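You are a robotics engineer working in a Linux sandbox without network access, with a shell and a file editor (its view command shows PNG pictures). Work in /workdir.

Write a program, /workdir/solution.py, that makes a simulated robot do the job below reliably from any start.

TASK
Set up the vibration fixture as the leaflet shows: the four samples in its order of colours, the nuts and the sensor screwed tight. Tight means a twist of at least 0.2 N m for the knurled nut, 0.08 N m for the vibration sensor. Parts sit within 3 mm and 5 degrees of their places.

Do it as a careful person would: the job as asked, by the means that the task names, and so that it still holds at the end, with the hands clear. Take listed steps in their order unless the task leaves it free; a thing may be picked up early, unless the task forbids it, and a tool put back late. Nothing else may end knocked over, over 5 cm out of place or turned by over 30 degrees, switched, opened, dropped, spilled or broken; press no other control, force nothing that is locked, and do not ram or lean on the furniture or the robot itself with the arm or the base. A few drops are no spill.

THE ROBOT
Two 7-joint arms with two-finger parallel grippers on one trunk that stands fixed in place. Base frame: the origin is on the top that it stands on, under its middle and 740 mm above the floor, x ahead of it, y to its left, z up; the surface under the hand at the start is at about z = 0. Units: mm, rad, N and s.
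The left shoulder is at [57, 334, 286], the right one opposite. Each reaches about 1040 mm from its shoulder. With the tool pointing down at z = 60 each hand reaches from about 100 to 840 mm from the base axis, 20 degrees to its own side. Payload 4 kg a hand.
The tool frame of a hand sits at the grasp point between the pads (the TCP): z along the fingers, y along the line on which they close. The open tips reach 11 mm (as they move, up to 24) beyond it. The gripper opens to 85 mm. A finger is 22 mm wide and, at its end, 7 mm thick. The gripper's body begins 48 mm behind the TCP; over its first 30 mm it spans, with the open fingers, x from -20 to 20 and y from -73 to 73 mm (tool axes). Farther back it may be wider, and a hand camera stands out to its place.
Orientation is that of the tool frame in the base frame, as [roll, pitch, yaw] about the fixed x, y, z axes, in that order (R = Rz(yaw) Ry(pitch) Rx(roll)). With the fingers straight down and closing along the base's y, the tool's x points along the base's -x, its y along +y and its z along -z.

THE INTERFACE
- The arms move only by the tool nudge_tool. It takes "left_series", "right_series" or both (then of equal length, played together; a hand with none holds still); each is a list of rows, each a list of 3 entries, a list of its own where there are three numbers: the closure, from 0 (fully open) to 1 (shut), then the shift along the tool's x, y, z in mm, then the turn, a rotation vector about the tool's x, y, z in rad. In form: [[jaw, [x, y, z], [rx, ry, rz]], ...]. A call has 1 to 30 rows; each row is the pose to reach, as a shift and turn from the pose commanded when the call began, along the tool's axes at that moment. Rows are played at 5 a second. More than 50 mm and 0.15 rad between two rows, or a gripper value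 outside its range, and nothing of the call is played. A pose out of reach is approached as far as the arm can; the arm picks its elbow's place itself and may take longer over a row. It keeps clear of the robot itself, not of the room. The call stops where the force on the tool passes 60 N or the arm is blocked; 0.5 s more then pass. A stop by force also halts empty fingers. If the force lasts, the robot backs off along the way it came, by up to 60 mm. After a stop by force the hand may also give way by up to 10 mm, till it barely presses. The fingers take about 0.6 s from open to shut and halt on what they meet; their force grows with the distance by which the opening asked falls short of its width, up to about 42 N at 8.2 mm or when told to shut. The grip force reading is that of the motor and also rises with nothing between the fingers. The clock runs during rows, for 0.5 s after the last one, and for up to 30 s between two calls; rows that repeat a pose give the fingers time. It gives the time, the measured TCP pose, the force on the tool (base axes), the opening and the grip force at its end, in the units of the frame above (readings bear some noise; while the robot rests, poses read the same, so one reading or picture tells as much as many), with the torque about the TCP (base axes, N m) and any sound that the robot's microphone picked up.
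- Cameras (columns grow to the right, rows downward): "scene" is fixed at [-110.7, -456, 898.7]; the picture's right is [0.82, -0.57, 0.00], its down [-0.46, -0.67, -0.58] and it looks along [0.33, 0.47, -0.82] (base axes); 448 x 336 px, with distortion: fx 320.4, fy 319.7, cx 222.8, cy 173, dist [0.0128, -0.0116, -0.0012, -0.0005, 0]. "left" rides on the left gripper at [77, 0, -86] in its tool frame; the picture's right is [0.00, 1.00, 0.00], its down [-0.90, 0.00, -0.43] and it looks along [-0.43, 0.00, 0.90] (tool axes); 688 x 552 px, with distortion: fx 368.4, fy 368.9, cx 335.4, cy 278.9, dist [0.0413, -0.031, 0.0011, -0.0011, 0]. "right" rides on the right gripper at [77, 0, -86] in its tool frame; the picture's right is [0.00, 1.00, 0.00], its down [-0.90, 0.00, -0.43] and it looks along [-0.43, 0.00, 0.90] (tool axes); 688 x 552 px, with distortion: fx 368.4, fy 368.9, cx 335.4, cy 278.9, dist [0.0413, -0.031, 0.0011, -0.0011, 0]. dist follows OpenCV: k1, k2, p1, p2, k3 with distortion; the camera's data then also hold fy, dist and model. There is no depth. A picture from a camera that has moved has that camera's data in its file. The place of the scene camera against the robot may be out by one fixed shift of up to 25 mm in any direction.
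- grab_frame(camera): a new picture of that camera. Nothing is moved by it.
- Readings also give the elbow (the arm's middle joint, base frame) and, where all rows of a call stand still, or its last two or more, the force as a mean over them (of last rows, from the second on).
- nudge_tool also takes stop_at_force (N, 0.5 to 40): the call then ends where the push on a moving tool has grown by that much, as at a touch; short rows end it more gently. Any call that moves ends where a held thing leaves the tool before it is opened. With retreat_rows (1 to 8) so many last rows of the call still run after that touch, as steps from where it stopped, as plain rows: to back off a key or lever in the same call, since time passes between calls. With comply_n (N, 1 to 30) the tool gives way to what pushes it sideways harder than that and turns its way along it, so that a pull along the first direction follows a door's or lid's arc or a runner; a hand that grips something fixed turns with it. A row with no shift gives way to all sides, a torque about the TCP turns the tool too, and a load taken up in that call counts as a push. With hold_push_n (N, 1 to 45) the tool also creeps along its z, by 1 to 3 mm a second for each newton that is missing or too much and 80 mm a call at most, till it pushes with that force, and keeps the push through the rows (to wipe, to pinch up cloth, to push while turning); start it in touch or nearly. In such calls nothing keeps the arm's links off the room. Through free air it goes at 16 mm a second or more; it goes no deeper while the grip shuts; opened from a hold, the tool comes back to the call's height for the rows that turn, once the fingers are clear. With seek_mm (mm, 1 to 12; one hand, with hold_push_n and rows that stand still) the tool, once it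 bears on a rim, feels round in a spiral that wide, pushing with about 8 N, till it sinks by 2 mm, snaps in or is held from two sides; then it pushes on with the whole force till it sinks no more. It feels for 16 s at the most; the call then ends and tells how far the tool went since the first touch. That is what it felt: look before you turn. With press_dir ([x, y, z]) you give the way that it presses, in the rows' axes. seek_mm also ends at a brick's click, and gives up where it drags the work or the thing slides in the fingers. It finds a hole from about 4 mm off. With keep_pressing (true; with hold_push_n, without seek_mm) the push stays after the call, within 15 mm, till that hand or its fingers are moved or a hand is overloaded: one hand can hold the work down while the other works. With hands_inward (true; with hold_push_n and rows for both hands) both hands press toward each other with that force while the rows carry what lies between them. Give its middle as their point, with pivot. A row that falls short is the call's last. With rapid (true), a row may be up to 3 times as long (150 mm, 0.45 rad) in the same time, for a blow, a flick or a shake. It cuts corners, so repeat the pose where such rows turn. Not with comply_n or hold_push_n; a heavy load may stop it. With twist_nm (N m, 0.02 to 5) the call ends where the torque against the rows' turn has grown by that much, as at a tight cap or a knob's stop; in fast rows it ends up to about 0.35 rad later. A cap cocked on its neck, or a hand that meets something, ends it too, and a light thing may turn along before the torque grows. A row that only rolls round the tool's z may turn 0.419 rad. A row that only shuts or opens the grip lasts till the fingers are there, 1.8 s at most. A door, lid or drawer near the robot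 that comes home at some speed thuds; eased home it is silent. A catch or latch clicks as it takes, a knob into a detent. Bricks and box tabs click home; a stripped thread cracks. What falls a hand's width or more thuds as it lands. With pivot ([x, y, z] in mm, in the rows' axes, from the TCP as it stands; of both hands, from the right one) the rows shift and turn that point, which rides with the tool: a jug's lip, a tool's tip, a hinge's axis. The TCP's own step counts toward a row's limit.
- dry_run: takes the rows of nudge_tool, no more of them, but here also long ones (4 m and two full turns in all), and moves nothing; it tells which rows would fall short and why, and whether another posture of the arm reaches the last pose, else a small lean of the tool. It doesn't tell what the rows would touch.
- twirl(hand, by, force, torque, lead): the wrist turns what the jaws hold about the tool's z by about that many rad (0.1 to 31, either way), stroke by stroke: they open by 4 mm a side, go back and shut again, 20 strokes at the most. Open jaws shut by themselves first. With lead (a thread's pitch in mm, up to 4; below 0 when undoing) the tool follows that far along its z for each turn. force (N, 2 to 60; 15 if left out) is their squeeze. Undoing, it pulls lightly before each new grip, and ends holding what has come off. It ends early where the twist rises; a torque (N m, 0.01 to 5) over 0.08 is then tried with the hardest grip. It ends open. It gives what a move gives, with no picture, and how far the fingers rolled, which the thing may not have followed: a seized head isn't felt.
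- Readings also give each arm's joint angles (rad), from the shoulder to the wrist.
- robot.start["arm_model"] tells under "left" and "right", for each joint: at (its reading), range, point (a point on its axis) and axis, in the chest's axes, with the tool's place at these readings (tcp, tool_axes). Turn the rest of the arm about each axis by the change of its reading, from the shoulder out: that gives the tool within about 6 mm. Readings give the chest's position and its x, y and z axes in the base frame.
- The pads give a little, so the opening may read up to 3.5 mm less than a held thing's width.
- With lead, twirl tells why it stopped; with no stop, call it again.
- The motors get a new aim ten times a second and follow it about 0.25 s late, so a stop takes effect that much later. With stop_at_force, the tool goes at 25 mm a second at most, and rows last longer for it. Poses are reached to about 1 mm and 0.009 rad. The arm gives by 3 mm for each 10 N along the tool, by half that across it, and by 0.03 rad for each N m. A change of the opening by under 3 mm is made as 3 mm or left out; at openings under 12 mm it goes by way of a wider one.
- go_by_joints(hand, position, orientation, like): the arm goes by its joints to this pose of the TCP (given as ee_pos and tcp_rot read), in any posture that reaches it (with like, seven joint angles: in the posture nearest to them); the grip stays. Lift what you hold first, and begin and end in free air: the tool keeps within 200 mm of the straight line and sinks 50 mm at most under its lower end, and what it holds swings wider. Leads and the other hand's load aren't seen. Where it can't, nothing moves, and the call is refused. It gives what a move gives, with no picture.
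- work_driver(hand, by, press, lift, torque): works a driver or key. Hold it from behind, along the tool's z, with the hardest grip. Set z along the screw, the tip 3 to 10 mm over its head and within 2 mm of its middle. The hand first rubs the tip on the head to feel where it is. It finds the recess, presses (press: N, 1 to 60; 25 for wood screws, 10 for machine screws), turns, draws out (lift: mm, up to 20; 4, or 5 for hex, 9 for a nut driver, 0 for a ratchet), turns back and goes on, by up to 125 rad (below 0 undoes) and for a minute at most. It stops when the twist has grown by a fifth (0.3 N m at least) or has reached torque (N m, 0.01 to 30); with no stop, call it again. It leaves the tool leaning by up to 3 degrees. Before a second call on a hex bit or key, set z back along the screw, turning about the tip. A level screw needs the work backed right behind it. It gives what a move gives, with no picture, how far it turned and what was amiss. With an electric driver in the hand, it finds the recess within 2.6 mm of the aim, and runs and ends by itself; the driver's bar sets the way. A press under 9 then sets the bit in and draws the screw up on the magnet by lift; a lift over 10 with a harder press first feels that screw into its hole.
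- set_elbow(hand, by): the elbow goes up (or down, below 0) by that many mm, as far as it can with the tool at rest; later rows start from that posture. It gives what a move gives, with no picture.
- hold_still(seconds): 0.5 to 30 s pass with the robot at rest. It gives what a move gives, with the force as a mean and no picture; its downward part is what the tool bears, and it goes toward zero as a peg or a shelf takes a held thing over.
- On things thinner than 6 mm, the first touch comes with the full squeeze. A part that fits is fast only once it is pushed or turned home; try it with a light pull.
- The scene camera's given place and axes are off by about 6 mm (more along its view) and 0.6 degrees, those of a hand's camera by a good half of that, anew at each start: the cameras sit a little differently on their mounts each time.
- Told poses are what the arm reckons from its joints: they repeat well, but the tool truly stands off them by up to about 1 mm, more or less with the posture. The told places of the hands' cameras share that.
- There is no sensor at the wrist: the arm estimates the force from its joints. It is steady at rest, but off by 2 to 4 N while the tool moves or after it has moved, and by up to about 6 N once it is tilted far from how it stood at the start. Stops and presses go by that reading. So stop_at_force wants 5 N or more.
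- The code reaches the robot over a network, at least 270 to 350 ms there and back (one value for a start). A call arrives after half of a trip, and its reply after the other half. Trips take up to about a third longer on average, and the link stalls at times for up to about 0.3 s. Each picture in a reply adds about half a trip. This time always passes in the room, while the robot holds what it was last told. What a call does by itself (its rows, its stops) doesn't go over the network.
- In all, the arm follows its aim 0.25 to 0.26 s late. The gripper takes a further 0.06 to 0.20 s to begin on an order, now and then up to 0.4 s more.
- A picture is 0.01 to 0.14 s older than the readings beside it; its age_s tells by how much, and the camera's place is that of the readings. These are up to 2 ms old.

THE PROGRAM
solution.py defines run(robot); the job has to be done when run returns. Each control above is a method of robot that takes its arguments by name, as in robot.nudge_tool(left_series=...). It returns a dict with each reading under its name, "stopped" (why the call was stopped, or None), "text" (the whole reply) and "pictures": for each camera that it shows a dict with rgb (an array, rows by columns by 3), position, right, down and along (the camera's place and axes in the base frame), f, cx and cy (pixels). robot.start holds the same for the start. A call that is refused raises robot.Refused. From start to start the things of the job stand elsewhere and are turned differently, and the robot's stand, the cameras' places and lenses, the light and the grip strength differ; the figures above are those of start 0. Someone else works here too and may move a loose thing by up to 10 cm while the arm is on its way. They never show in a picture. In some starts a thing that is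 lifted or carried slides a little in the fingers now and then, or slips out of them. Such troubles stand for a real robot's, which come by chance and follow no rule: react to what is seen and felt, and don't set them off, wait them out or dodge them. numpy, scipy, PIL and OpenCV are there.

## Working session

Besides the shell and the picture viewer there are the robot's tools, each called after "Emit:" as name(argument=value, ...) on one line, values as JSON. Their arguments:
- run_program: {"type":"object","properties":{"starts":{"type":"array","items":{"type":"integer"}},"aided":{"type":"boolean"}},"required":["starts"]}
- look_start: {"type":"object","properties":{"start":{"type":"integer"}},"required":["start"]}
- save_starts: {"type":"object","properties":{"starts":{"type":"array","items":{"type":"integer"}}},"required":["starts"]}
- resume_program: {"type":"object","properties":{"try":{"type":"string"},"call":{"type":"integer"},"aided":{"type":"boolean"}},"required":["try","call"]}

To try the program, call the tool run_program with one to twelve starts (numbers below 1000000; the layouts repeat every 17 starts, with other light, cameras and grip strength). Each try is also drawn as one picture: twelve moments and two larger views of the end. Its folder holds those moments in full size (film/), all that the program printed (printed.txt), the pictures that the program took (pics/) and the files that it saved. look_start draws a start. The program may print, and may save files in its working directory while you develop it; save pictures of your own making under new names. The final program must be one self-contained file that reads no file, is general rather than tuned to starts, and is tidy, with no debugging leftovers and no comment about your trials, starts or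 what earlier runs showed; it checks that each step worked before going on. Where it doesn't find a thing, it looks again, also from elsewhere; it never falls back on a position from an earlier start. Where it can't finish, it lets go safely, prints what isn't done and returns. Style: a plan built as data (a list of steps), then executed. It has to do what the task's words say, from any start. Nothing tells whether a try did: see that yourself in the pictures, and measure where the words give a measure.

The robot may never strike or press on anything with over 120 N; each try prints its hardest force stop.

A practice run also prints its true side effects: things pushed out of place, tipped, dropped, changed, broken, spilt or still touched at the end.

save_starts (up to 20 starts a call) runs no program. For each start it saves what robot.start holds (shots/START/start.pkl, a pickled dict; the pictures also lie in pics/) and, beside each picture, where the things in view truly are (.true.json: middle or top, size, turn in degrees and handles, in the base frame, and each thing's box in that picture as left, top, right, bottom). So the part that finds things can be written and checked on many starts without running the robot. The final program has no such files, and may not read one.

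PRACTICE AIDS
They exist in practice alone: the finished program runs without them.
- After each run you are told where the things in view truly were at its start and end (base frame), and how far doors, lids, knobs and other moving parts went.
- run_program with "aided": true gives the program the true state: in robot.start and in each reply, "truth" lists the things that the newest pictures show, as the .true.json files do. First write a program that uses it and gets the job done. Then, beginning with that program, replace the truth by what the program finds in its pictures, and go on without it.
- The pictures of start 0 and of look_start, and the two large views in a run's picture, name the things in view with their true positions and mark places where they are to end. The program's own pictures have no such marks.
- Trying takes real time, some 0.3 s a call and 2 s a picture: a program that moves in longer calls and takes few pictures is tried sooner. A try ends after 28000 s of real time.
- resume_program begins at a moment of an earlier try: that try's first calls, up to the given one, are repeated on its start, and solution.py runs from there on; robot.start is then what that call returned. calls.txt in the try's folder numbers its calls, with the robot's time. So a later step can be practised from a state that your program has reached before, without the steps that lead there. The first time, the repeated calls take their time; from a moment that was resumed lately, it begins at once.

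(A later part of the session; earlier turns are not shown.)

```bash
cd /workdir && cat dev/src/e_arm.py dev/src/f_parts.py
```

```text
# ---------------------------------------------------------------------------------------------
# Moving the arms
# ---------------------------------------------------------------------------------------------

SIGHT_LINE = np.array((-np.sin(0.28), 0, np.cos(0.28)))
HIGH = 410.0


class Arm:
    """One arm with its gripper and camera."""

    def __init__(self, cell, side):
        self.cell, self.side = cell, side
        self.closure = 0.0
        self.mount, self.table_colour, self.tool_from_camera = np.eye(4), None, []
        self.load = self.grip = self.hold = None
        self.aim = self.tool
        self.rest = shift(290, 720 * SIDE[side], HIGH) @ pointing_down(2.0 * SIDE[side])

    def read(self, name):
        return np.array(self.cell.reading[f"{self.side}_{name}"])

    @property
    def tool(self):
        return frame(self.read("ee_pos"), Rotation.from_euler("xyz", self.read("tcp_rot")).as_rotvec())

    @property
    def opening(self):
        return float(self.read("grip_width"))

    @property
    def other(self):
        return self.cell.arms["right" if self.side == "left" else "left"]

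    def links(self, at_rest=False):
        """The moving links as obstacles: as they stand, or as they would at rest."""
        tool = self.rest if at_rest else self.tool
        elbow = postures(self.side, tool[None])[1][0, len(SWIVELS) // 2] if at_rest else self.read("elbow")
        wrist, palm, tips = apply(tool, [(0, 0, -WRIST_TO_TCP), (0, 0, -120), (0, 0, -50)])
        return [rod(shoulder(self.side), elbow, 55), rod(elbow, wrist, 50), rod(wrist, palm, 50), rod(palm, tips, 90)]

    def robot_around(self, at_rest=True):
        """The parts of the robot that this arm's hand has to keep clear of."""
        return MAST + column("left") + column("right") + self.other.links(at_rest)

    def postures(self, tools, at_rest=True):
        robot = MAST[2:] + column(self.other.side) + self.other.links(at_rest)
        return rated_postures(self.side, tools, robot, self.cell.walls())

    def strain(self, tools):
        return self.postures(tools)[0].min(1)

    def balls(self):
        """The hand and what it holds, as balls in the tool frame."""
        centres, radii = hand_balls(min(self.opening, FULL_OPENING))
        if self.load is None:
            return centres, radii
        points = apply(self.hold, self.load.shape.skin)
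        return np.vstack((centres, points)), np.r_[radii, np.full(len(points), 3.0)]

    # Rows

    def rows(self, poses):
        relative = inv(self.aim) @ poses
        rows, previous = [], np.zeros(3)
        for offset, turn in zip(origin(relative), turn_of(relative)):
            other_way = turn * (1 - 2 * PI / max(norm(turn), 1e-9))
            previous = min(turn, other_way, key=lambda choice: norm(choice - previous))
            rows.append([self.closure, offset.tolist(), previous.tolist()])
        return {f"{self.side}_series": rows}

    def reaches(self, poses):
        picked = np.unique(np.linspace(len(poses) - 1, 0, 30).round().astype(int))
        return "would fall short" not in self.cell.call("dry_run", **self.rows(poses[picked]))["text"]

    def play(self, poses, **options):
        """Plays the poses and tells whether a touch or a twist that was asked for has ended them.
        Rows count from the commanded pose, `aim`."""
        for first in range(0, len(poses), 22):
            piece = poses[first:first + 22]
            reply = self.cell.call("nudge_tool", **self.rows(piece), **options)
            stopped, miss = reply["stopped"] or "", gap(piece[-1], self.tool)[0]
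            self.aim = self.tool if stopped or miss > 3 else piece[-1]
            if "asked" in stopped:
                return True
            if stopped:
                raise Trouble(f"the {self.side} arm {stopped}")
            if miss > 3 and "out of reach" in reply["text"]:
                raise NoWay(f"the {self.side} arm fell short")
        return False

    def line(self, *goals, step=30.0, **options):
        return self.play(glide(self.aim, *goals, step=step), **options)

    def skill(self, control, **arguments):
        reply = self.cell.call(control, hand=self.side, **arguments)
        self.aim = self.tool
        return reply

    def set_opening(self, opening):
        self.closure = float(np.clip(1 - opening / FULL_OPENING, 0, 1))
        self.cell.call("nudge_tool", **self.rows(np.array([self.aim] * 2)))

    def feel_for_hole(self):
        """Presses straight down, and feels round in a spiral till what the hand holds sinks in."""
        self.cell.call("nudge_tool", **self.rows(np.array([self.aim] * 2)), hold_push_n=8, seek_mm=4,
                       press_dir=(-self.aim[2, :3]).tolist())
        self.aim = self.tool

    # Postures

    @property
    def flipped(self):
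        """Whether the shoulder has turned over, which leaves the upper arm little room to roll."""
        return abs(self.read("joint angles")[2]) > 1.9

    def ease_elbow(self):
        """Raises the elbow if it has sunk to one side without need."""
        (strain,), _ = self.postures(self.tool[None], at_rest=False)
        joints, elbow = (values[0, strain.argmin()] for values in postures(self.side, self.tool[None])[:2])
        sunk, rolled = elbow[2] - self.read("elbow")[2], abs(joints[2] - self.read("joint angles")[2])
        if np.isfinite(strain.min()) and not self.flipped and (sunk > 30 or sunk > 0 and rolled > 0.7):
            with suppress(Trouble):
                self.skill("set_elbow", by=float(sunk + 5))

    def rolls(self, tools):
        """The last joint's angle for each of these poses, with the elbow on top."""
        return postures(self.side, tools)[0][:, len(SWIVELS) // 2, 6]

    def roll_to(self, tools):
        return np.abs(self.rolls(tools) - self.rolls(self.tool[None]))

    # Routes

    def route_choices(self, goal):
        """Lists of stations to the goal: direct, over the top or by the usual detours, and then by random ones."""
        start = station(self.tool)
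        short = station(goal, start[3])
        ends = [short, short - (0, 0, 0, np.copysign(2 * PI, short[3] - start[3]), 0, 0)]
        top = max(start[2], short[2])
        heights = [top] + [height for height in (150, 200, 270, 350, HIGH) if height > top + 20]
        detours = ((250, 0), (380, 0), (430, 250), (430, -250), (540, 330 * SIDE[self.side]))

        def over(end, height, detour=None):
            rise, fall = np.r_[start[:2], height, start[3:]], np.r_[end[:2], height, end[3:]]
            middle = [] if detour is None else [np.r_[detour, height, (start[3:] + end[3:]) / 2]]
            return [start, rise, *middle, fall, end]

        yield ([[start, end] for end in ends] + [over(end, height) for end in ends for height in heights]
               + [over(end, height, detour) for end in ends for height in heights[:4] for detour in detours])
        for spread in (1, 1, 2, 2, 3, 3):
            choices = []
            for end in ends * 20:
                shares = np.sort(RANDOM.random((2, 1)), axis=0)
                scatter = RANDOM.normal(0, spread, (2, 6)) * (70, 70, 50, 0.3, 0.12, 0.12) + (30, 0, 60, 0, 0, 0)
                choices.append([start, *(start + shares * (end - start) + scatter), end])
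            yield choices

    def routes(self, goal):
        """Clear ways to the goal, the easiest first."""
        centres, radii = self.balls()
        things = self.cell.obstacles() + self.robot_around(at_rest=False)
        ends = apply(np.array([self.tool, goal]), centres)
        room_wanted = min(20.0, clearance(ends, radii, things).min() - 2)
        height_wanted = min(60.0, (ends[..., 2] - radii).min() - 2)

        def rating(stations, poses):
            strain = strain_along(*self.postures(poses, at_rest=False), self.read("joint angles")[6])
            balls = apply(through(stations, 15.0), centres)
            clear = (strain < 5000 and (balls[..., 2] - radii).min() >= height_wanted
                     and clearance(balls, radii, things).min() >= room_wanted)
            return len(poses) + 2 * (strain % 1000) + 30 * (strain // 1000) if clear else np.inf

        for choices in self.route_choices(goal):
            ways = [through(stations, 30.0 if self.load else 45.0) for stations in choices]
            ratings, rated, given = np.array([len(poses) for poses in ways], float), set(), 0
            while given < 4 and np.isfinite(ratings.min()):
                index = ratings.argmin()
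                if index in rated:
                    ratings[index], given = np.inf, given + 1
                    yield ways[index]
                else:
                    ratings[index] = rating(choices[index], ways[index])
                    rated.add(index)

    def follow_route(self, goal, *onward):
        self.ease_elbow()
        for poses in itertools.islice(self.routes(goal), 8):
            if self.reaches(np.concatenate((poses, glide(goal, *onward))) if onward else poses):
                with suppress(NoWay):
                    self.play(poses)
                    self.ease_elbow()
                    return True
                break
        return False

    def start_afresh(self):
        """Goes high up before the shoulder, and there by the joints into the arm's usual posture."""
        for x, y in ((380, 290), (430, 150), (330, 420)):
            gates = shift(x, y * SIDE[self.side], HIGH) @ round_about(12) @ pointing_down()
            if any(self.follow_route(gate) for gate in gates[np.argsort(self.roll_to(gates) + abs(self.rolls(gates)))[:2]]):
                goal = shift(470, 230 * SIDE[self.side], HIGH + 20) @ pointing_down(1.7 * SIDE[self.side])
                with suppress(Trouble):
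                    return self.skill("go_by_joints", position=origin(goal).tolist(),
                                      orientation=Rotation.from_matrix(goal[:3, :3]).as_euler("xyz").tolist(),
                                      like=postures(self.side, goal[None])[0][0, len(SWIVELS) // 2].tolist())

    def travel(self, goal, *onward):
        """Brings the tool to the goal, in a posture from which it reaches the onward poses too."""
        if goal is not self.rest:
            self.other.park()
            self.cell.working = self
        if not self.flipped and self.follow_route(goal, *onward) and not self.flipped:
            return
        self.start_afresh()
        if not self.follow_route(goal, *onward):
            raise NoWay(f"the {self.side} hand finds no way to {origin(goal).round()}")

    def rise(self, height):
        """Straight up, as far as the arm can; gently at first, in case the hand is caught."""
        with suppress(NoWay):
            if origin(self.tool)[2] < min(height, 125) and self.line(shift(z=14) @ self.aim, step=5.0, stop_at_force=15):
                raise Trouble(f"the {self.side} hand is caught")
            if origin(self.tool)[2] < height:
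                self.line(shift(z=height - origin(self.aim)[2]) @ self.aim, step=20.0)

    @property
    def parked(self):
        return gap(self.tool, self.rest)[0] < 20

    def park(self):
        if not self.parked:
            self.travel(self.rest)

    # Looking

    def view_choices(self, point, distance, along):
        """Tool poses from which the camera sees the point, best along the given line, and their costs."""
        turns = np.array([pointing_down(yaw, pitch, roll) for yaw in np.arange(12) * PI / 6
                          for pitch in (-0.55, -0.28, 0, 0.3, 0.6) for roll in (-0.4, 0, 0.4)])
        sight = turns[:, :3, :3] @ SIGHT_LINE
        eyes = point - distance * sight
        tools = frame(eyes - turns[:, :3, :3] @ CAMERA_AT) @ turns
        centres, radii = self.balls()
        balls = apply(tools, centres)
        around = self.robot_around()
        cost = self.strain(tools) + 6 * (1 - sight @ along) + 3 * (1 + turns[:, 2, 2])
        cost += 0.3 * self.roll_to(tools)
        for corner in ((0, 0, 0), (25, 25, 0), (25, -25, 0), (-25, 25, 0), (-25, -25, 0)):
            cost += 2.0 * hidden(point + corner + (0, 0, 5), eyes, around + self.cell.screens())
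        cost[clearance(balls, radii, around + self.cell.obstacles()) < 20] = np.inf
        cost[(balls[..., 2] - radii).min(1) < 45] = np.inf
        return tools, cost

    def look(self):
        """Takes a picture. The camera's told place is steadier than the tool's, so the tool's is taken from it."""
        picture = self.cell.call("grab_frame", camera=self.side)["pictures"][self.side]
        self.tool_from_camera.append(inv(told_camera(picture)) @ self.tool)
        self.aim = told_camera(picture) @ mean_pose(np.array(self.tool_from_camera))
        return View(picture, self, self.aim, self.opening, self.robot_around(at_rest=False) + self.links()[:2])


# ---------------------------------------------------------------------------------------------
# The parts
# ---------------------------------------------------------------------------------------------

@dataclass(eq=False)
class Grip:
    hold: np.ndarray            # the part's pose in the tool frame
    width: float
    cost: float
    fits: bool                  # the other grips serve only to turn the part or bring it to a better place


@dataclass(eq=False)
class Part:
    name: str
    shape: Shape
    look: str                   # the material that gives it away
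    rests: list                 # the ways in which it can lie on the table, the usual one first
    likes: np.ndarray           # the turns that leave it the same
    grips: list
    seen_as: Shape = None       # its shape together with what it stands in
    mark: Shape = None          # the little that tells its top from its bottom
    slack: float = 6.0          # how far it may slide in the fingers and still be fitted
    pose: np.ndarray = None     # None while it is lost or in a hand
    last_seen: np.ndarray = None
    doubtful: bool = False
    handled: bool = False       # if so, it may have come to lie in any way
    fitted: bool = False
    failed: list = field(default_factory=list)      # the tool poses in which it could not be taken

    def __post_init__(self):
        self.seen_as = self.seen_as or self.shape

    def boxes(self):
        return placed(self.pose, self.seen_as.boxes)

    def lose(self):
        self.pose, self.last_seen, self.fitted = None, origin(self.pose), False

    def likely_rests(self):
        return self.rests if self.handled else self.rests[:1]

    def turns(self, rest):
        """Turns about the vertical, close enough to find the part, till it looks the same again."""
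        upright = sum((rest @ like @ inv(rest))[2, 2] > 0.99 for like in self.likes)
        radius = norm(self.shape.corners @ rest[:2, :3].T, axis=1).max()
        return np.arange(0, 2 * PI / upright, min(10 / radius, 0.5))


def lying(shape, *turns):
    return [shift(z=-apply(turn, shape.corners)[:, 2].min()) @ turn for turn in turns]


def both(first, second):
    return (first[:, None] @ second).reshape(-1, 4, 4)


def from_above(width, floor, pitches, at=0.0, turn=np.eye(4), cost=0.0, fits=False, roll=0.0):
    """Grips across y on the part, turned so, with the finger tips at x = `at` and down to z = `floor`."""
    tips = [about(x=roll) @ shift(at + 5 * np.sin(pitch), 0, floor + 11 * abs(np.sin(pitch))) @ pointing_down(0, pitch)
            for pitch in pitches]
    return [Grip(shift(z=tip_reach(width)) @ inv(tip) @ turn, width, cost + pitch ** 2 + 3 * abs(roll), fits)
            for tip, pitch in zip(tips, pitches)]


ASIDE = about(z=PI / 2)
SLANTS = (-0.8, -0.55, -0.3, 0.3, 0.55, 0.8)


def pinches(part):
    """Grips that serve to fetch a part out of an awkward place: all in which the pads meet it opposite each other."""
    grips, height = [], origin(part.pose)[2]
    pose = about(z=-heading(part.pose)) @ moved_to(part.pose, (0, 0, height))
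    for turn, at in itertools.product(round_about(24), (-12, -6, 0, 6, 12)):
        points = apply(turn @ pose, part.shape.edges[:, :3])
        along, across = points[np.abs(points[:, 0] - at) < 10.5, :2].T
        if len(across) and 0.8 * np.ptp(points[:, 1]) < np.ptp(across) < 60:
            width, middle = np.ptp(across), (across.min() + across.max()) / 2
            first, second = along[across < across.min() + 0.7], along[across > across.max() - 0.7]
            overlap = min(first.max(), second.max()) - max(first.min(), second.min())
            if overlap > -0.25 * width:
                grips += from_above(width, max(1.1, height - 6), (-0.5, 0, 0.5), at, shift(y=-middle) @ turn @ pose,
                                    3 - min(overlap, 9) / 3 + abs(at) / 6)
    return grips


def beam_grips(floor):
    """With the hand leaning a little, its camera sees the hole at the near end."""
    return (from_above(22, floor, [-0.25], fits=True) + from_above(22, floor, [-0.45], cost=1, fits=True)
            + from_above(22, floor, (-0.7, 0, 0.3, 0.6))
            + [grip for at in (-42, 42) for grip in from_above(22, floor, (-0.4, 0, 0.4), at, cost=2)])


def saddle():
    rests = lying(SADDLE, about(), about(x=PI / 2), about(x=PI))
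    return Part("saddle", SADDLE, "black", rests, round_about(2), beam_grips(-7))


def bar():
    rests = lying(BAR, about(), about(x=PI / 2))
    return Part("bar", BAR, "gold", rests, both(round_about(2), round_about(2, (1, 0, 0))), beam_grips(-4))


def sample(colour):
    shape = sample_shape(colour)
    grips = from_above(27, -6.5, (-0.25, 0, 0.25), fits=True) + from_above(27, -10, (-0.8, -0.5, 0.5, 0.8))
    for end, roll in itertools.product((1, -1), (0, -0.4, 0.4)):
        grips += from_above(18, -6, (-0.3 * end, 0, 0.4 * end), 32 * end, cost=2, roll=roll)
        grips += from_above(18, -8, (-0.6 * end, -0.9 * end), 42 * end, cost=2, roll=roll)
    return Part(f"{colour} sample", shape, colour, lying(shape, about()),
                both(round_about(2), round_about(8, (1, 0, 0))), grips)


def nut():
    grips = from_above(25.8, -4, [0], fits=True) + from_above(25.8, -5.5, SLANTS)
    grips += from_above(25.8, -5, (-0.8, 0, 0.8), turn=about(x=PI), cost=1)
    rests = lying(NUT, about(), about(y=0.82), LENGTHWISE, about(x=PI))
    return Part("nut", NUT, "steel", rests, round_about(24), grips)


def block():
    steep = (*SLANTS, -1.0, -1.15)
    grips = (from_above(24, -4, (-0.25, 0), fits=True) + from_above(46, -5, (-0.25, 0), turn=ASIDE, cost=1, fits=True)
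             + from_above(24, -7.5, steep) + from_above(46, -7.5, steep, turn=ASIDE))
    rests = lying(BLOCK, about(), about(x=PI / 2), LENGTHWISE, about(x=PI - 0.63), about(x=PI))
    return Part("block", BLOCK, "blue", rests, round_about(2), grips, mark=BLOCK_STUD)


def sensor():
    """It is stood up in a slanted grip from the connector's end, and screwed on in a grip along its axis."""
    grips = from_above(18, -3, [0], fits=True)
    for camera_side in round_about(2):
        for lean in (0.6, PI / 4, PI / 2 - 0.6):
            height = 11 * np.sin(lean) - 7.7
            tips = shift(-height / np.tan(lean), 0, height) @ pointing_down(0, -lean) @ camera_side
            grips.append(Grip(shift(z=tip_reach(18)) @ inv(tips) @ LENGTHWISE, 18, 0.0, False))
        turn = camera_side @ shift(-8.5) @ LENGTHWISE
        grips += from_above(18, -6, (-0.3, 0, 0.3), turn=turn)
        grips += from_above(32.5, -7, (0, *SLANTS), turn=camera_side @ ASIDE @ shift(-3.25) @ LENGTHWISE, cost=2)
        grips += from_above(22, -7, SLANTS, turn=camera_side @ shift(3) @ LENGTHWISE, cost=3)
    return Part("sensor", SENSOR, "steel", lying(SENSOR, LENGTHWISE, about()), round_about(6), grips)


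def tag():
    """If it has fallen flat, it is stood up in a slanted grip on its side edges."""
    flat = about(x=PI / 2)
    grips = from_above(3, 2, (-0.25, 0), fits=True) + from_above(3, -2, (-0.8, -0.5, 0.3, 0.6), cost=1, fits=True)
    grips += from_above(50, -1.4, (-0.8, -1.0), 14, ASIDE @ flat, cost=1, fits=True)
    rests = [shift(z=30.5), *lying(TAG, flat)]
    return Part("tag", TAG, "yellow", rests, round_about(2), grips, TAG_IN_HOLDER, LETTERING, 12.0)


def all_parts():
    """In the order in which they are told apart: the plainest to see first."""
    return [*map(sample, ("red", "green", "blue")), bar(), bar(), saddle(), saddle(), sample("white"), block(), tag(),
            nut(), nut(), nut(), nut(), sensor()]
```

```bash
cd /workdir && cat dev/src/g_cell.py
```

```text
# ---------------------------------------------------------------------------------------------
# The workplace, as far as it is known
# ---------------------------------------------------------------------------------------------

# In the plate's frame: the table's free top and the partitions round it.
TABLE_AREA = np.array(((-400, -600), (400, 600)))
PARTITIONS = [box((398, -620, -20), (460, 620, 330)), box((135, -900, -20), (185, -598, 330)),
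              box((-600, -1500, -20), (460, -650, 300))]
UNSEEN = box((-400, -900, 0), (1200, 900, 345))


class Cell:
    """The robot with what it has seen of the plate, the leaflet and the parts."""

    def __init__(self, robot):
        self.robot, self.reading = robot, robot.start
        self.arms = {side: Arm(self, side) for side in SIDE}
        self.plate = self.leaflet = self.holder = None
        self.parts = all_parts()
        self.working = None

    def call(self, control, **arguments):
        try:
            reply = getattr(self.robot, control)(**arguments)
        except self.robot.Refused as refusal:
            raise Trouble(f"{control} was refused: {refusal}") from refusal
        if "left_ee_pos" in reply:
            self.reading = reply
        return reply

    def walls(self):
        boxes = [] if self.plate is None else placed(self.plate, PARTITIONS)
        return boxes + ([] if self.leaflet is None else placed(self.leaflet, LEAFLET_STAND))

    def screens(self):
        """The fixed things that may hide a part from the camera."""
        boxes = [] if self.plate is None else placed(self.plate, PLATE.boxes)
        return self.walls() + boxes + ([] if self.holder is None else placed(self.holder, HOLDER.boxes))

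    def part_boxes(self, but=()):
        return [one for part in self.parts if part not in but and part.pose is not None for one in part.boxes()]

    def obstacles(self, but=()):
        return self.screens() + self.part_boxes(but) + [UNSEEN] * (self.leaflet is None)

    def on_table(self, points, margin=0.0):
        local = apply(inv(self.plate), points)[..., :2]
        inside = ((local > TABLE_AREA[0] + margin) & (local < TABLE_AREA[1] - margin)).all(-1)
        return (inside & (clearance(points[:, None], 0.0, self.screens()) > 0)
                & (clearance(points[:, None] * (1, 1, 0), 0.0, self.walls()) > 0))

    def table_points(self):
        (front, right), (back, left) = TABLE_AREA
        points = apply(self.plate, np.mgrid[front + 30:back:40, right + 30:left:40, -8:-7].reshape(3, -1).T)
        solid = self.screens() + MAST[:1] + column("left") + column("right")
        return points[clearance(points[:, None], 10.0, solid) > 0]

    def view_of(self, point, distance, arms=None, unlike=(), along=(0, 0, -1)):
        """A picture of the point, by the hand that gets it most easily, from a side not used in `unlike`."""
        choices = []
        for arm in arms or self.arms.values():
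            tools, cost = arm.view_choices(point, distance, along)
            for view in unlike:
                if view.arm is arm and norm(view.eye - point) < 2 * distance:
                    cost += 3 * np.exp(-norm(turn_of(inv(view.tool) @ tools), axis=1) ** 2)
            cost += 1.0 * (arm is not self.working)
            choices += [(cost[index], arm, tools[index]) for index in np.argsort(cost)[:3] if np.isfinite(cost[index])]
        for _, arm, tool in sorted(choices, key=lambda choice: choice[0]):
            with suppress(NoWay):
                arm.travel(tool)
                return arm.look()
        raise NoWay(f"no hand gets a view of {np.round(point)}")

    # Finding the bearings

    def find_plate(self):
        views = []
        for x, y in ((280, 0), (260, -130), (280, 130), (380, 0), (200, 0), (280, 0)):
            view = self.view_of(np.array((x, y, 0.0)), 520, unlike=views)
            views.append(view)
            sight = view.sight(PLATE_TOP)
            for point in patches(view, sight, "grey", PLATE_TOP, 110):
                if 100 < point[0] < 520 and abs(point[1]) < 350:
                    score, pose = best_match(view, sight, PLATE, shift(z=PLATE_TOP), point, np.arange(-6, 7) / 5, 90)
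                    pose, support = fit_edges([view], PLATE, pose, (5, 5, 0, 0, 0, 0.04))
                    if score > 0.7 and support > 0.5:
                        self.plate = pose
                        return views
        raise Trouble("the plate is nowhere to be seen")

    def find_leaflet(self, views):
        for _ in range(5):
            pose, score = leaflet_behind(views[-1], self.plate)
            if score > 0.7:
                self.leaflet = fit_edges(views[-1:], LEAFLET, pose, (4, 6, 0, 0, 0, 0.02))[0]
                return
            views.append(self.view_of(apply(self.plate, [(180, 80, 0)])[0], 520, unlike=views))
        raise Trouble("the leaflet is nowhere to be seen")

    def calibrate_camera(self, arm):
        views, sightings = [], []
        for distance, aside in ((300, 60), (300, -60), (220, 0), (220, 30), (280, -30), (240, 0), (300, 0), (220, 0)):
            view = self.view_of(apply(self.plate, [(-25, aside, 0)])[0], distance, [arm], views)
            views.append(view)
            points, pixels = plate_dots(view, fit_edges([view], PLATE, self.plate, (3, 3, 2, 0, 0, 0.015))[0])
            if len(points) >= 10:
                sightings.append((view, points, pixels))
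            if len(sightings) >= 5:
                arm.mount, self.plate, error = calibrate(sightings, self.plate)
                if error < 0.4:
                    return views
        raise Trouble(f"the {arm.side} camera could not be calibrated")

    def read_leaflet(self, views):
        """The order of the colours, from the leaflet's view from above."""
        for _ in range(5):
            panel = apply(self.leaflet @ LEANING, [(0, PANEL_AT[0], PANEL_AT[1] - 10)])[0]
            views.append(self.view_of(panel, 270, unlike=views[-1:], along=self.leaflet[:3, :3] @ (0.7, 0, -0.7)))
            self.leaflet = fit_edges(views, LEAFLET, self.leaflet, (3, 4, 0, 0, 0, 0.015))[0]
            order = colour_order(views[-1], self.leaflet)
            if order:
                return order
        raise Trouble("the order of the colours can't be read from the leaflet")

    # Finding the parts

    def lost(self):
        held = [arm.load for arm in self.arms.values()]
        return [part for part in self.parts if part.pose is None and part not in held]

    def scan(self, points, distance, views):
        """Adds views, each of the place where most of the points are still unseen, till all are seen."""
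        weights = np.ones(len(points))
        nearness = np.exp(-norm(points[:, None] - points, axis=2) ** 2 / (0.35 * distance) ** 2)

        def tick_off(view):
            close = norm(points - view.eye, axis=1) < 1.35 * distance
            weights[close & view.shows(points, self.screens(), border=25)] *= 0.05

        for view in views:
            tick_off(view)
        while (weights > 0.3).any():
            index = np.argmax(nearness @ np.where(weights > 0.3, weights, 0) * (weights > 0.3))
            with suppress(NoWay):
                views.append(self.view_of(points[index], distance, unlike=views))
                tick_off(views[-1])
            weights[norm(points - points[index], axis=1) < 60] *= 0.25

    def evidence(self, views, part, pose):
        """Fits the part to the nearest views that show it. Gives how sure the find is, and the pose."""
        shape, screens = part.seen_as, self.screens() + self.part_boxes(but=[part])
        skin = apply(pose, shape.skin)
        views = [view for view in views if view.shows(skin, screens).mean() > 0.5]
        views = sorted(views, key=lambda view: norm(view.eye - origin(pose)))[:3]
        if not views:
            return 0.0, pose
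        distances = np.array([norm(view.eye - origin(pose)) for view in views])
        turn = 3 / shape.radius * (len(part.turns(pose)) > 1)
        pose, support = fit_edges(views, shape, pose, (3, 3, 0, 0, 0, turn), about(z=heading(pose))[:3, :3], screens)
        scores = [match(view, view.sight(origin(pose)[2], screens), shape, pose, 2, 0.5)[0] for view in views]
        sure = (np.average(scores, weights=distances ** -4) + support) / 2 * (support > 0.35)
        if part.handled and part.mark is not None:
            poses = pose, moved_to(about(z=PI) @ pose, origin(pose))
            marks = [np.mean([mark_shows(view, part, one) for view in views]) for one in poses]
            return sure + 0.1 * max(marks), poses[np.argmax(marks)]
        return sure, pose

    def finds(self, views, sights, part):
        """The places where the views seem to show such a part, with how sure each is."""
        shape, found = part.seen_as, []
        for rest in part.likely_rests():
            taken = []
            for view, sight in zip(views, sights):
                for point in patches(view, sight, part.look, origin(rest)[2], 22):
                    if self.on_table(point[None], 5)[0] and clearance(point[None], 0.0, taken) > 4:
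                        score, pose = best_match(view, sight, shape, rest, point, part.turns(rest), 0.9 * shape.radius)
                        sure, pose = self.evidence(views, part, pose) if score > 0.45 else (0.0, pose)
                        if sure > 0.55 and self.on_table(origin(pose)[None])[0]:
                            found.append((sure, part.name, pose))
                        if sure > 0.75:
                            taken += placed(pose, shape.boxes)
        return found

    def spot(self, views):
        """Looks for the lost parts in these views. The steel ones look alike, so they vie for the places."""
        for _, group in itertools.groupby(self.lost(), key=lambda part: part.look == "steel" or part.name):
            group = list(group)
            sights = [view.sight(10, self.screens() + self.part_boxes()) for view in views]
            kinds = {part.name: part for part in sorted(group, key=lambda part: part.handled)}
            finds = [find for part in kinds.values() for find in self.finds(views, sights, part)]
            for sure, name, pose in sorted(finds, key=lambda find: -find[0]):
                part = next((part for part in group if part.name == name and part.pose is None), None)
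                if part and clearance(apply(pose, part.shape.skin), 0.0, self.part_boxes()) > -3:
                    part.pose, part.doubtful = pose, sure < 0.72

    def search(self, points, distance, views):
        """Looks over these points for the lost parts, and from close by at what it is in doubt about."""
        self.scan(points, distance, views)
        self.spot(views)
        visited = []
        for _ in range(4):
            doubted = [part for part in self.parts if part.pose is not None and part.doubtful
                       and all(norm(origin(part.pose) - point) > 20 for point in visited)]
            for part in doubted:
                visited.append(origin(part.pose))
                with suppress(NoWay):
                    views.append(self.view_of(origin(part.pose), 130 + 1.4 * max(part.shape.radius, 50)))
            if not doubted:
                break
            for part in doubted:
                part.pose = None
            self.spot(views)
        for part in self.parts:
            part.doubtful = False

    def search_nearby(self, views=()):
        """Looks for the parts that have gone from their places, round where they were."""
        places = [part.last_seen for part in self.lost() if part.last_seen is not None]
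        if places:
            points = self.table_points()
            self.search(points[norm(points[:, None] - places, axis=2).min(1) < 135], 330, list(views))
        for part in self.parts:
            part.last_seen = None

    def at_hand(self, name):
        """The loose parts of this kind. If none is known, the table is searched for them."""
        for distance in (440, 320, None):
            parts = [part for part in self.parts if part.name == name and not part.fitted and part.pose is not None]
            if parts:
                return parts
            if distance:
                self.search(self.table_points(), distance, [])
        for part in self.lost():
            part.handled, part.seen_as = True, part.shape
        raise Trouble(f"no {name} is to be found")

    def review(self, view, target):
        """Takes the target's pose afresh from a close view, and looks whether its neighbours are still there."""
        for part in self.parts:
            if part is target or part.pose is None or part.fitted or gap(part.pose, target.pose)[0] > 220:
                continue
            screens = self.screens() + self.part_boxes(but=[part])
            if view.shows(apply(part.pose, part.seen_as.skin), screens).mean() > 0.8:
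                if match(view, view.sight(origin(part.pose)[2], screens), part.seen_as, part.pose, 10)[0] < 0.2:
                    part.lose()
        sight = view.sight(origin(target.pose)[2], self.screens() + self.part_boxes(but=[target]))
        slid = [best_match(view, sight, target.seen_as, rest, origin(target.pose), target.turns(rest), 12)[1]
                for rest in target.likely_rests()]
        (sure, pose), *others = [self.evidence([view], target, pose) for pose in (target.pose, *slid)]
        sure, pose = max((sure + 0.03, pose), *others, key=lambda one: one[0])
        if sure > (0.56 if norm(origin(pose) - origin(target.pose)) < 5 else 0.7):
            target.pose = pose
        else:
            target.lose()
```

```bash
cd /workdir && cat dev/src/h_handling.py
```

```text
# ---------------------------------------------------------------------------------------------
# Choosing grips
# ---------------------------------------------------------------------------------------------

Reach = namedtuple("Reach", "cost like opening")
Reach.__doc__ = "How an arm gets at a part in some grip: the turn of the part that it counts on, and how wide it opens."
Move = namedtuple("Move", "cost arm grip stop", defaults=(np.inf, None, None, None))
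Move.__doc__ = "A way to take a part, with the pose to put it down in if it can't go to its seat at once."
REGRIP_COST = 6.0


def way_out(tool):
    """From a part on the table: straight up, then back along the fingers."""
    return [tool, shift(z=20) @ tool, shift(z=20) @ tool @ shift(z=-45)]


def reaches(arm, part, pose, grips, way, things, margins):
    """The best Reach for each of the grips in which the arm can follow its way from the part at this pose."""
    things, found = things + arm.robot_around(), {}
    open_centres, open_radii = hand_balls(FULL_OPENING)
    for grip in grips:
        tools = pose @ part.likes @ inv(grip.hold)
        hands = [hand_balls(grip.width + margin) for margin in margins]
        usable = (tools[:, 2, 2] < -0.38) & ((apply(tools, hands[-1][0])[..., 2] - hands[-1][1]).min(1) > 1)
        if not usable.any():
            continue
        likes, tools = part.likes[usable], tools[usable]
        ways = np.stack(way(tools), 1)
        cost = grip.cost + 0.15 * arm.roll_to(tools) + arm.strain(ways.reshape(-1, 4, 4)).reshape(len(tools), -1).max(1)
        for tool in part.failed:
            near = inv(tool) @ tools
            cost += 4 * ((norm(origin(near), axis=1) < 20) & (norm(turn_of(near), axis=1) < 0.3))
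        dense = np.concatenate((ways, (ways[:, 1:] + ways[:, :-1]) / 2), 1)
        when_open = clearance(apply(ways[:, -1], open_centres), open_radii, things, 12.0) - 3
        for extra, (margin, (centres, radii)) in enumerate(zip(margins, hands)):
            balls = apply(dense, centres)
            room = np.minimum(clearance(balls, radii, things, 9.0).min(1), when_open)
            clear = (room > 1.5) & ((balls[..., 2] - radii).min((1, 2)) > 1)
            total = np.where(clear, cost + extra + 3 * (1 - room / 9) ** 2, np.inf)
            if total.min() < (found[grip].cost if grip in found else np.inf):
                found[grip] = Reach(total.min(), likes[total.argmin()], grip.width + margin)
    return found


def on_table(arm, part, pose, grips):
    return reaches(arm, part, pose, grips, way_out, arm.cell.obstacles(but=[part]), (15, 8))


def at_seat(arm, part, seat):
    """The grips that fit a part are made to pass close by the samples, so these are left out of account."""
    samples = [other for other in arm.cell.parts if other.fitted and "sample" in other.name]
    return reaches(arm, part, arm.cell.plate @ seat.pose, [grip for grip in part.grips if grip.fits], seat.way,
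                   arm.cell.obstacles(but=[part, *samples]), (5,))


def cheapest(starts, ends):
    """The best Move between two places, from the arms' reaches at each."""
    return min((Move(starts[arm][grip].cost + ends[arm][grip].cost + 0.7 * (arm is not arm.cell.working), arm, grip)
                for arm in starts for grip in starts[arm] if grip in ends[arm]), key=lambda move: move.cost, default=Move())


def free_poses(cell, part, rests):
    """For one open place on the table after another, the ways in which the part could lie there."""
    points, things = cell.table_points(), cell.obstacles(but=[part]) + MAST + column("left") + column("right")
    room = clearance(points[:, None], 0.0, things, 200.0)
    cost = norm(points - origin(cell.plate), axis=1) - 4 * room.clip(max=110) + 2 * (190 - points[:, 0]).clip(0)
    cost[(room < 40) | ~cell.on_table(points, part.shape.radius + 60)] = np.inf
    while np.isfinite(cost.min()):
        spot = points[cost.argmin()]
        poses = [shift(*spot[:2]) @ about(z=yaw) @ rest for rest in rests
                 for yaw in part.turns(rest)[::1 + len(part.turns(rest)) // 7]]
        yield [pose for pose in poses if clearance(apply(pose, part.shape.skin), 0.0, things) > 15]
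        cost[norm(points - spot, axis=1) < 90] = np.inf


def by_stops(cell, part, starts, ends):
    """The first Move of the best way to the seat on which the part is put down and taken anew, up to three times."""
    grips = {arm: {*sorted(found, key=lambda grip: found[grip].cost)[:4], *ends[arm],
                   *(grip for grip in part.grips if grip.cost < 1 or part.handled and grip.cost < 2)}
             for arm, found in starts.items()}
    rests = [rest for rest in part.rests if origin(rest)[2] < 30]
    poses, stops, best = [], [], Move()
    for count, more in enumerate(itertools.islice(free_poses(cell, part, rests), 12), 1):
        poses += more
        stops += [{arm: on_table(arm, part, pose, grips[arm]) for arm in starts} for pose in more]
        onward = np.array([cheapest(stop, ends).cost for stop in stops])
        hops = np.array([[cheapest(stop, other).cost for other in stops] for stop in stops]) + REGRIP_COST
        for _ in range(2 * bool(stops)):
            onward = np.minimum(onward, (hops + onward).min(1))
        for pose, stop, rest_of_way in zip(poses, stops, onward):
            move = cheapest(starts, stop)
            if move.cost + REGRIP_COST + rest_of_way < best.cost:
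                best = move._replace(cost=move.cost + REGRIP_COST + rest_of_way, stop=pose)
        if count >= 2 and best.cost < 5 * count:
            break
    return best


def next_move(cell, seat):
    """The part to take for this seat, and how."""
    parts = cell.at_hand(seat.kind)
    for awkward in (False, True):
        options = []
        for part in parts:
            grips = pinches(part) if awkward else part.grips
            starts = {arm: on_table(arm, part, part.pose, grips) for arm in cell.arms.values()}
            ends = {arm: at_seat(arm, part, seat) for arm in starts}
            if any(starts.values()) and any(ends.values()):
                options.append((cheapest(starts, ends), part, starts, ends))
        for move, part, starts, ends in sorted(options, key=lambda option: option[0].cost):
            if move.cost > REGRIP_COST + 5:
                move = min(move, by_stops(cell, part, starts, ends), key=lambda move: move.cost)
            if move.arm:
                return part, move
    for part in parts:
        part.pose = None
    raise NoWay(f"no hand can get at the {seat.kind}")


# ---------------------------------------------------------------------------------------------
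# Taking parts and putting them down
# ---------------------------------------------------------------------------------------------

TOUCH = 7.0


def holds(arm, grip):
    return -4.5 < arm.opening - grip.width < 2.5


def look_at_load(arm):
    """Finds how the held part sits in the fingers now, and gives the view. One picture tells the distance poorly,
    so the part is taken either to have kept its height or to have slid straight down."""
    if not holds(arm, arm.grip):
        raise Trouble(f"the {arm.load.name} does not sit in the fingers")
    view = arm.look()
    axes, known = about(z=station(view.tool)[3])[:3, :3], view.tool @ arm.hold
    fitted = partial(fit_edges, [view], arm.load.shape, axes=axes)
    pose, support = fitted(known, (1.0, 0.5, 0.1, 0.004, 0.02, 0.008))
    slips = [(0, 0), *itertools.product((4, 9), (0, -0.1, 0.1))][:None if support < 0.65 else 1]
    slid, slid_support = max((fitted(moved_to(frame(turn=pitch * axes[:, 1]) @ known, origin(known) - (0, 0, drop)),
                                     (0.2, 0.5, 2.5, 0.004, 0.04, 0.008)) for drop, pitch in slips),
                             key=lambda one: one[1])
    if origin(slid)[2] < origin(known)[2] - 1.5 and slid_support > support - 0.04:
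        pose, support = fitted(slid, (1.0, 0.5, 0.1, 0.004, 0.02, 0.008))
    if support < 0.4:
        raise Trouble(f"the {arm.load.name} can't be made out in the fingers")
    arm.hold = inv(view.tool) @ pose
    return view


def approach(arm, part, grip):
    """Brings the hand over the part and makes sure of its pose. Gives the grip's pose and the opening for it."""
    cell = arm.cell
    for _ in range(3):
        reach = on_table(arm, part, part.pose, [grip]).get(grip)
        if reach is None:
            raise Trouble(f"the {part.name} can't be taken as planned")
        low, above, hover = way_out(part.pose @ reach.like @ inv(grip.hold))
        try:
            arm.travel(hover, above, low)
        except NoWay:
            part.failed.append(low)
            raise
        view, known = arm.look(), cell.lost()
        cell.review(view, part)
        if cell.lost() != known:
            cell.search_nearby([view])
        if part.pose is None:
            break
        tool = min(part.pose @ part.likes @ inv(grip.hold), key=lambda tool: gap(tool, low)[1])
        if gap(tool, low)[0] > 15:
            break
        if gap(tool, low)[1] < 0.3 and gap(arm.tool, hover)[0] < 5:
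            return tool, reach.opening
    raise Trouble(f"the {part.name} is no longer where it was")


def take(arm, part, grip):
    tool, opening = approach(arm, part, grip)
    low, above, hover = way_out(tool)
    arm.set_opening(opening)
    blocked = arm.line(hover, above, low, step=5.0, stop_at_force=TOUCH + 3)
    view = arm.look()
    pose, support = fit_edges([view], part.seen_as, part.pose, (1.5, 1.5, 0.2, 0, 0, 0.015))
    offset = origin(inv(view.tool) @ pose) - origin(grip.hold)
    if not blocked and support > 0.45 and norm(offset) < 5:
        arm.set_opening(0)
    if arm.closure < 1 or not holds(arm, grip):
        arm.set_opening(opening)
        part.failed.append(low)
        part.lose()
        raise Trouble(f"the {part.name} was not between the fingers as it should be")
    if part.seen_as is not part.shape:
        arm.cell.holder, part.seen_as = part.pose, part.shape
    arm.load, arm.grip, arm.hold = part, grip, shift(*offset * (1, 0, 1)) @ grip.hold
    part.pose, part.handled, part.failed = None, True, []
    arm.line(above, hover, step=12.0)
    look_at_load(arm)


def let_go(arm, opening):
    part, arm.load = arm.load, None
    part.pose = arm.tool @ arm.hold
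    arm.set_opening(opening)


def back_off(arm):
    """Takes the hand away from whatever it is at, and opens it."""
    if origin(arm.tool)[2] < 125:
        if arm.opening > FULL_OPENING * (1 - arm.closure) + 1.5:
            arm.set_opening(arm.opening + 6)
        _, above, hover = way_out(arm.aim)
        with suppress(NoWay):
            if arm.line(above, step=5.0, stop_at_force=15):
                raise Trouble(f"the {arm.side} hand is caught")
            arm.line(hover, step=12.0)
    if arm.closure:
        arm.set_opening(FULL_OPENING)


def put_down(arm, pose):
    part, grip = arm.load, arm.grip
    reach = on_table(arm, part, pose, [grip]).get(grip)
    if reach is None:
        raise NoWay(f"the {part.name} can't be put down as planned")
    arm.travel(*way_out(pose @ reach.like @ inv(arm.hold))[::-1])
    with suppress(Trouble):
        look_at_load(arm)
    low, above, hover = way_out(pose @ reach.like @ inv(arm.hold))
    arm.line(hover, above, shift(z=-2) @ low, step=5.0, stop_at_force=TOUCH)
    let_go(arm, reach.opening)
    part.pose = pose
    back_off(arm)


def put_aside(arm):
    """Puts the held part down on the first open place where that can be done, if there is one."""
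    part = arm.load
    for rests in (part.rests[:1], part.rests[1:]):
        for poses in itertools.islice(free_poses(arm.cell, part, [rest for rest in rests if origin(rest)[2] < 30]), 8):
            found = [(reach.cost, pose) for pose in poses for reach in on_table(arm, part, pose, [arm.grip]).values()]
            if found:
                with suppress(NoWay):
                    return put_down(arm, min(found, key=lambda one: one[0])[1])


def fetch(cell, seat):
    """Gets a part for the seat into a hand, in a grip in which it can be fitted. Gives the arm."""
    for arm in cell.arms.values():
        if arm.load is not None:
            if not arm.grip.fits:
                raise NoWay(f"there is no place to put the {arm.load.name} down")
            return arm
    for _ in range(4):
        if any(part.last_seen is not None for part in cell.lost()):
            cell.search_nearby()
        part, move = next_move(cell, seat)
        take(move.arm, part, move.grip)
        if move.stop is None:
            return move.arm
        put_down(move.arm, move.stop)
    raise Trouble(f"the {seat.kind} does not come into a good grip")


def recover(cell):
    """After a mishap: takes the hands clear, and empties them if that can be done."""
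    for arm in cell.arms.values():
        if arm.load is not None:
            arm.set_opening(0)
            if arm.opening < 1.5:
                arm.load.last_seen, arm.load = origin(arm.tool @ arm.hold), None
            else:
                arm.rise(130)
                put_aside(arm)
        if arm is cell.working and arm.load is None:
            back_off(arm)
```

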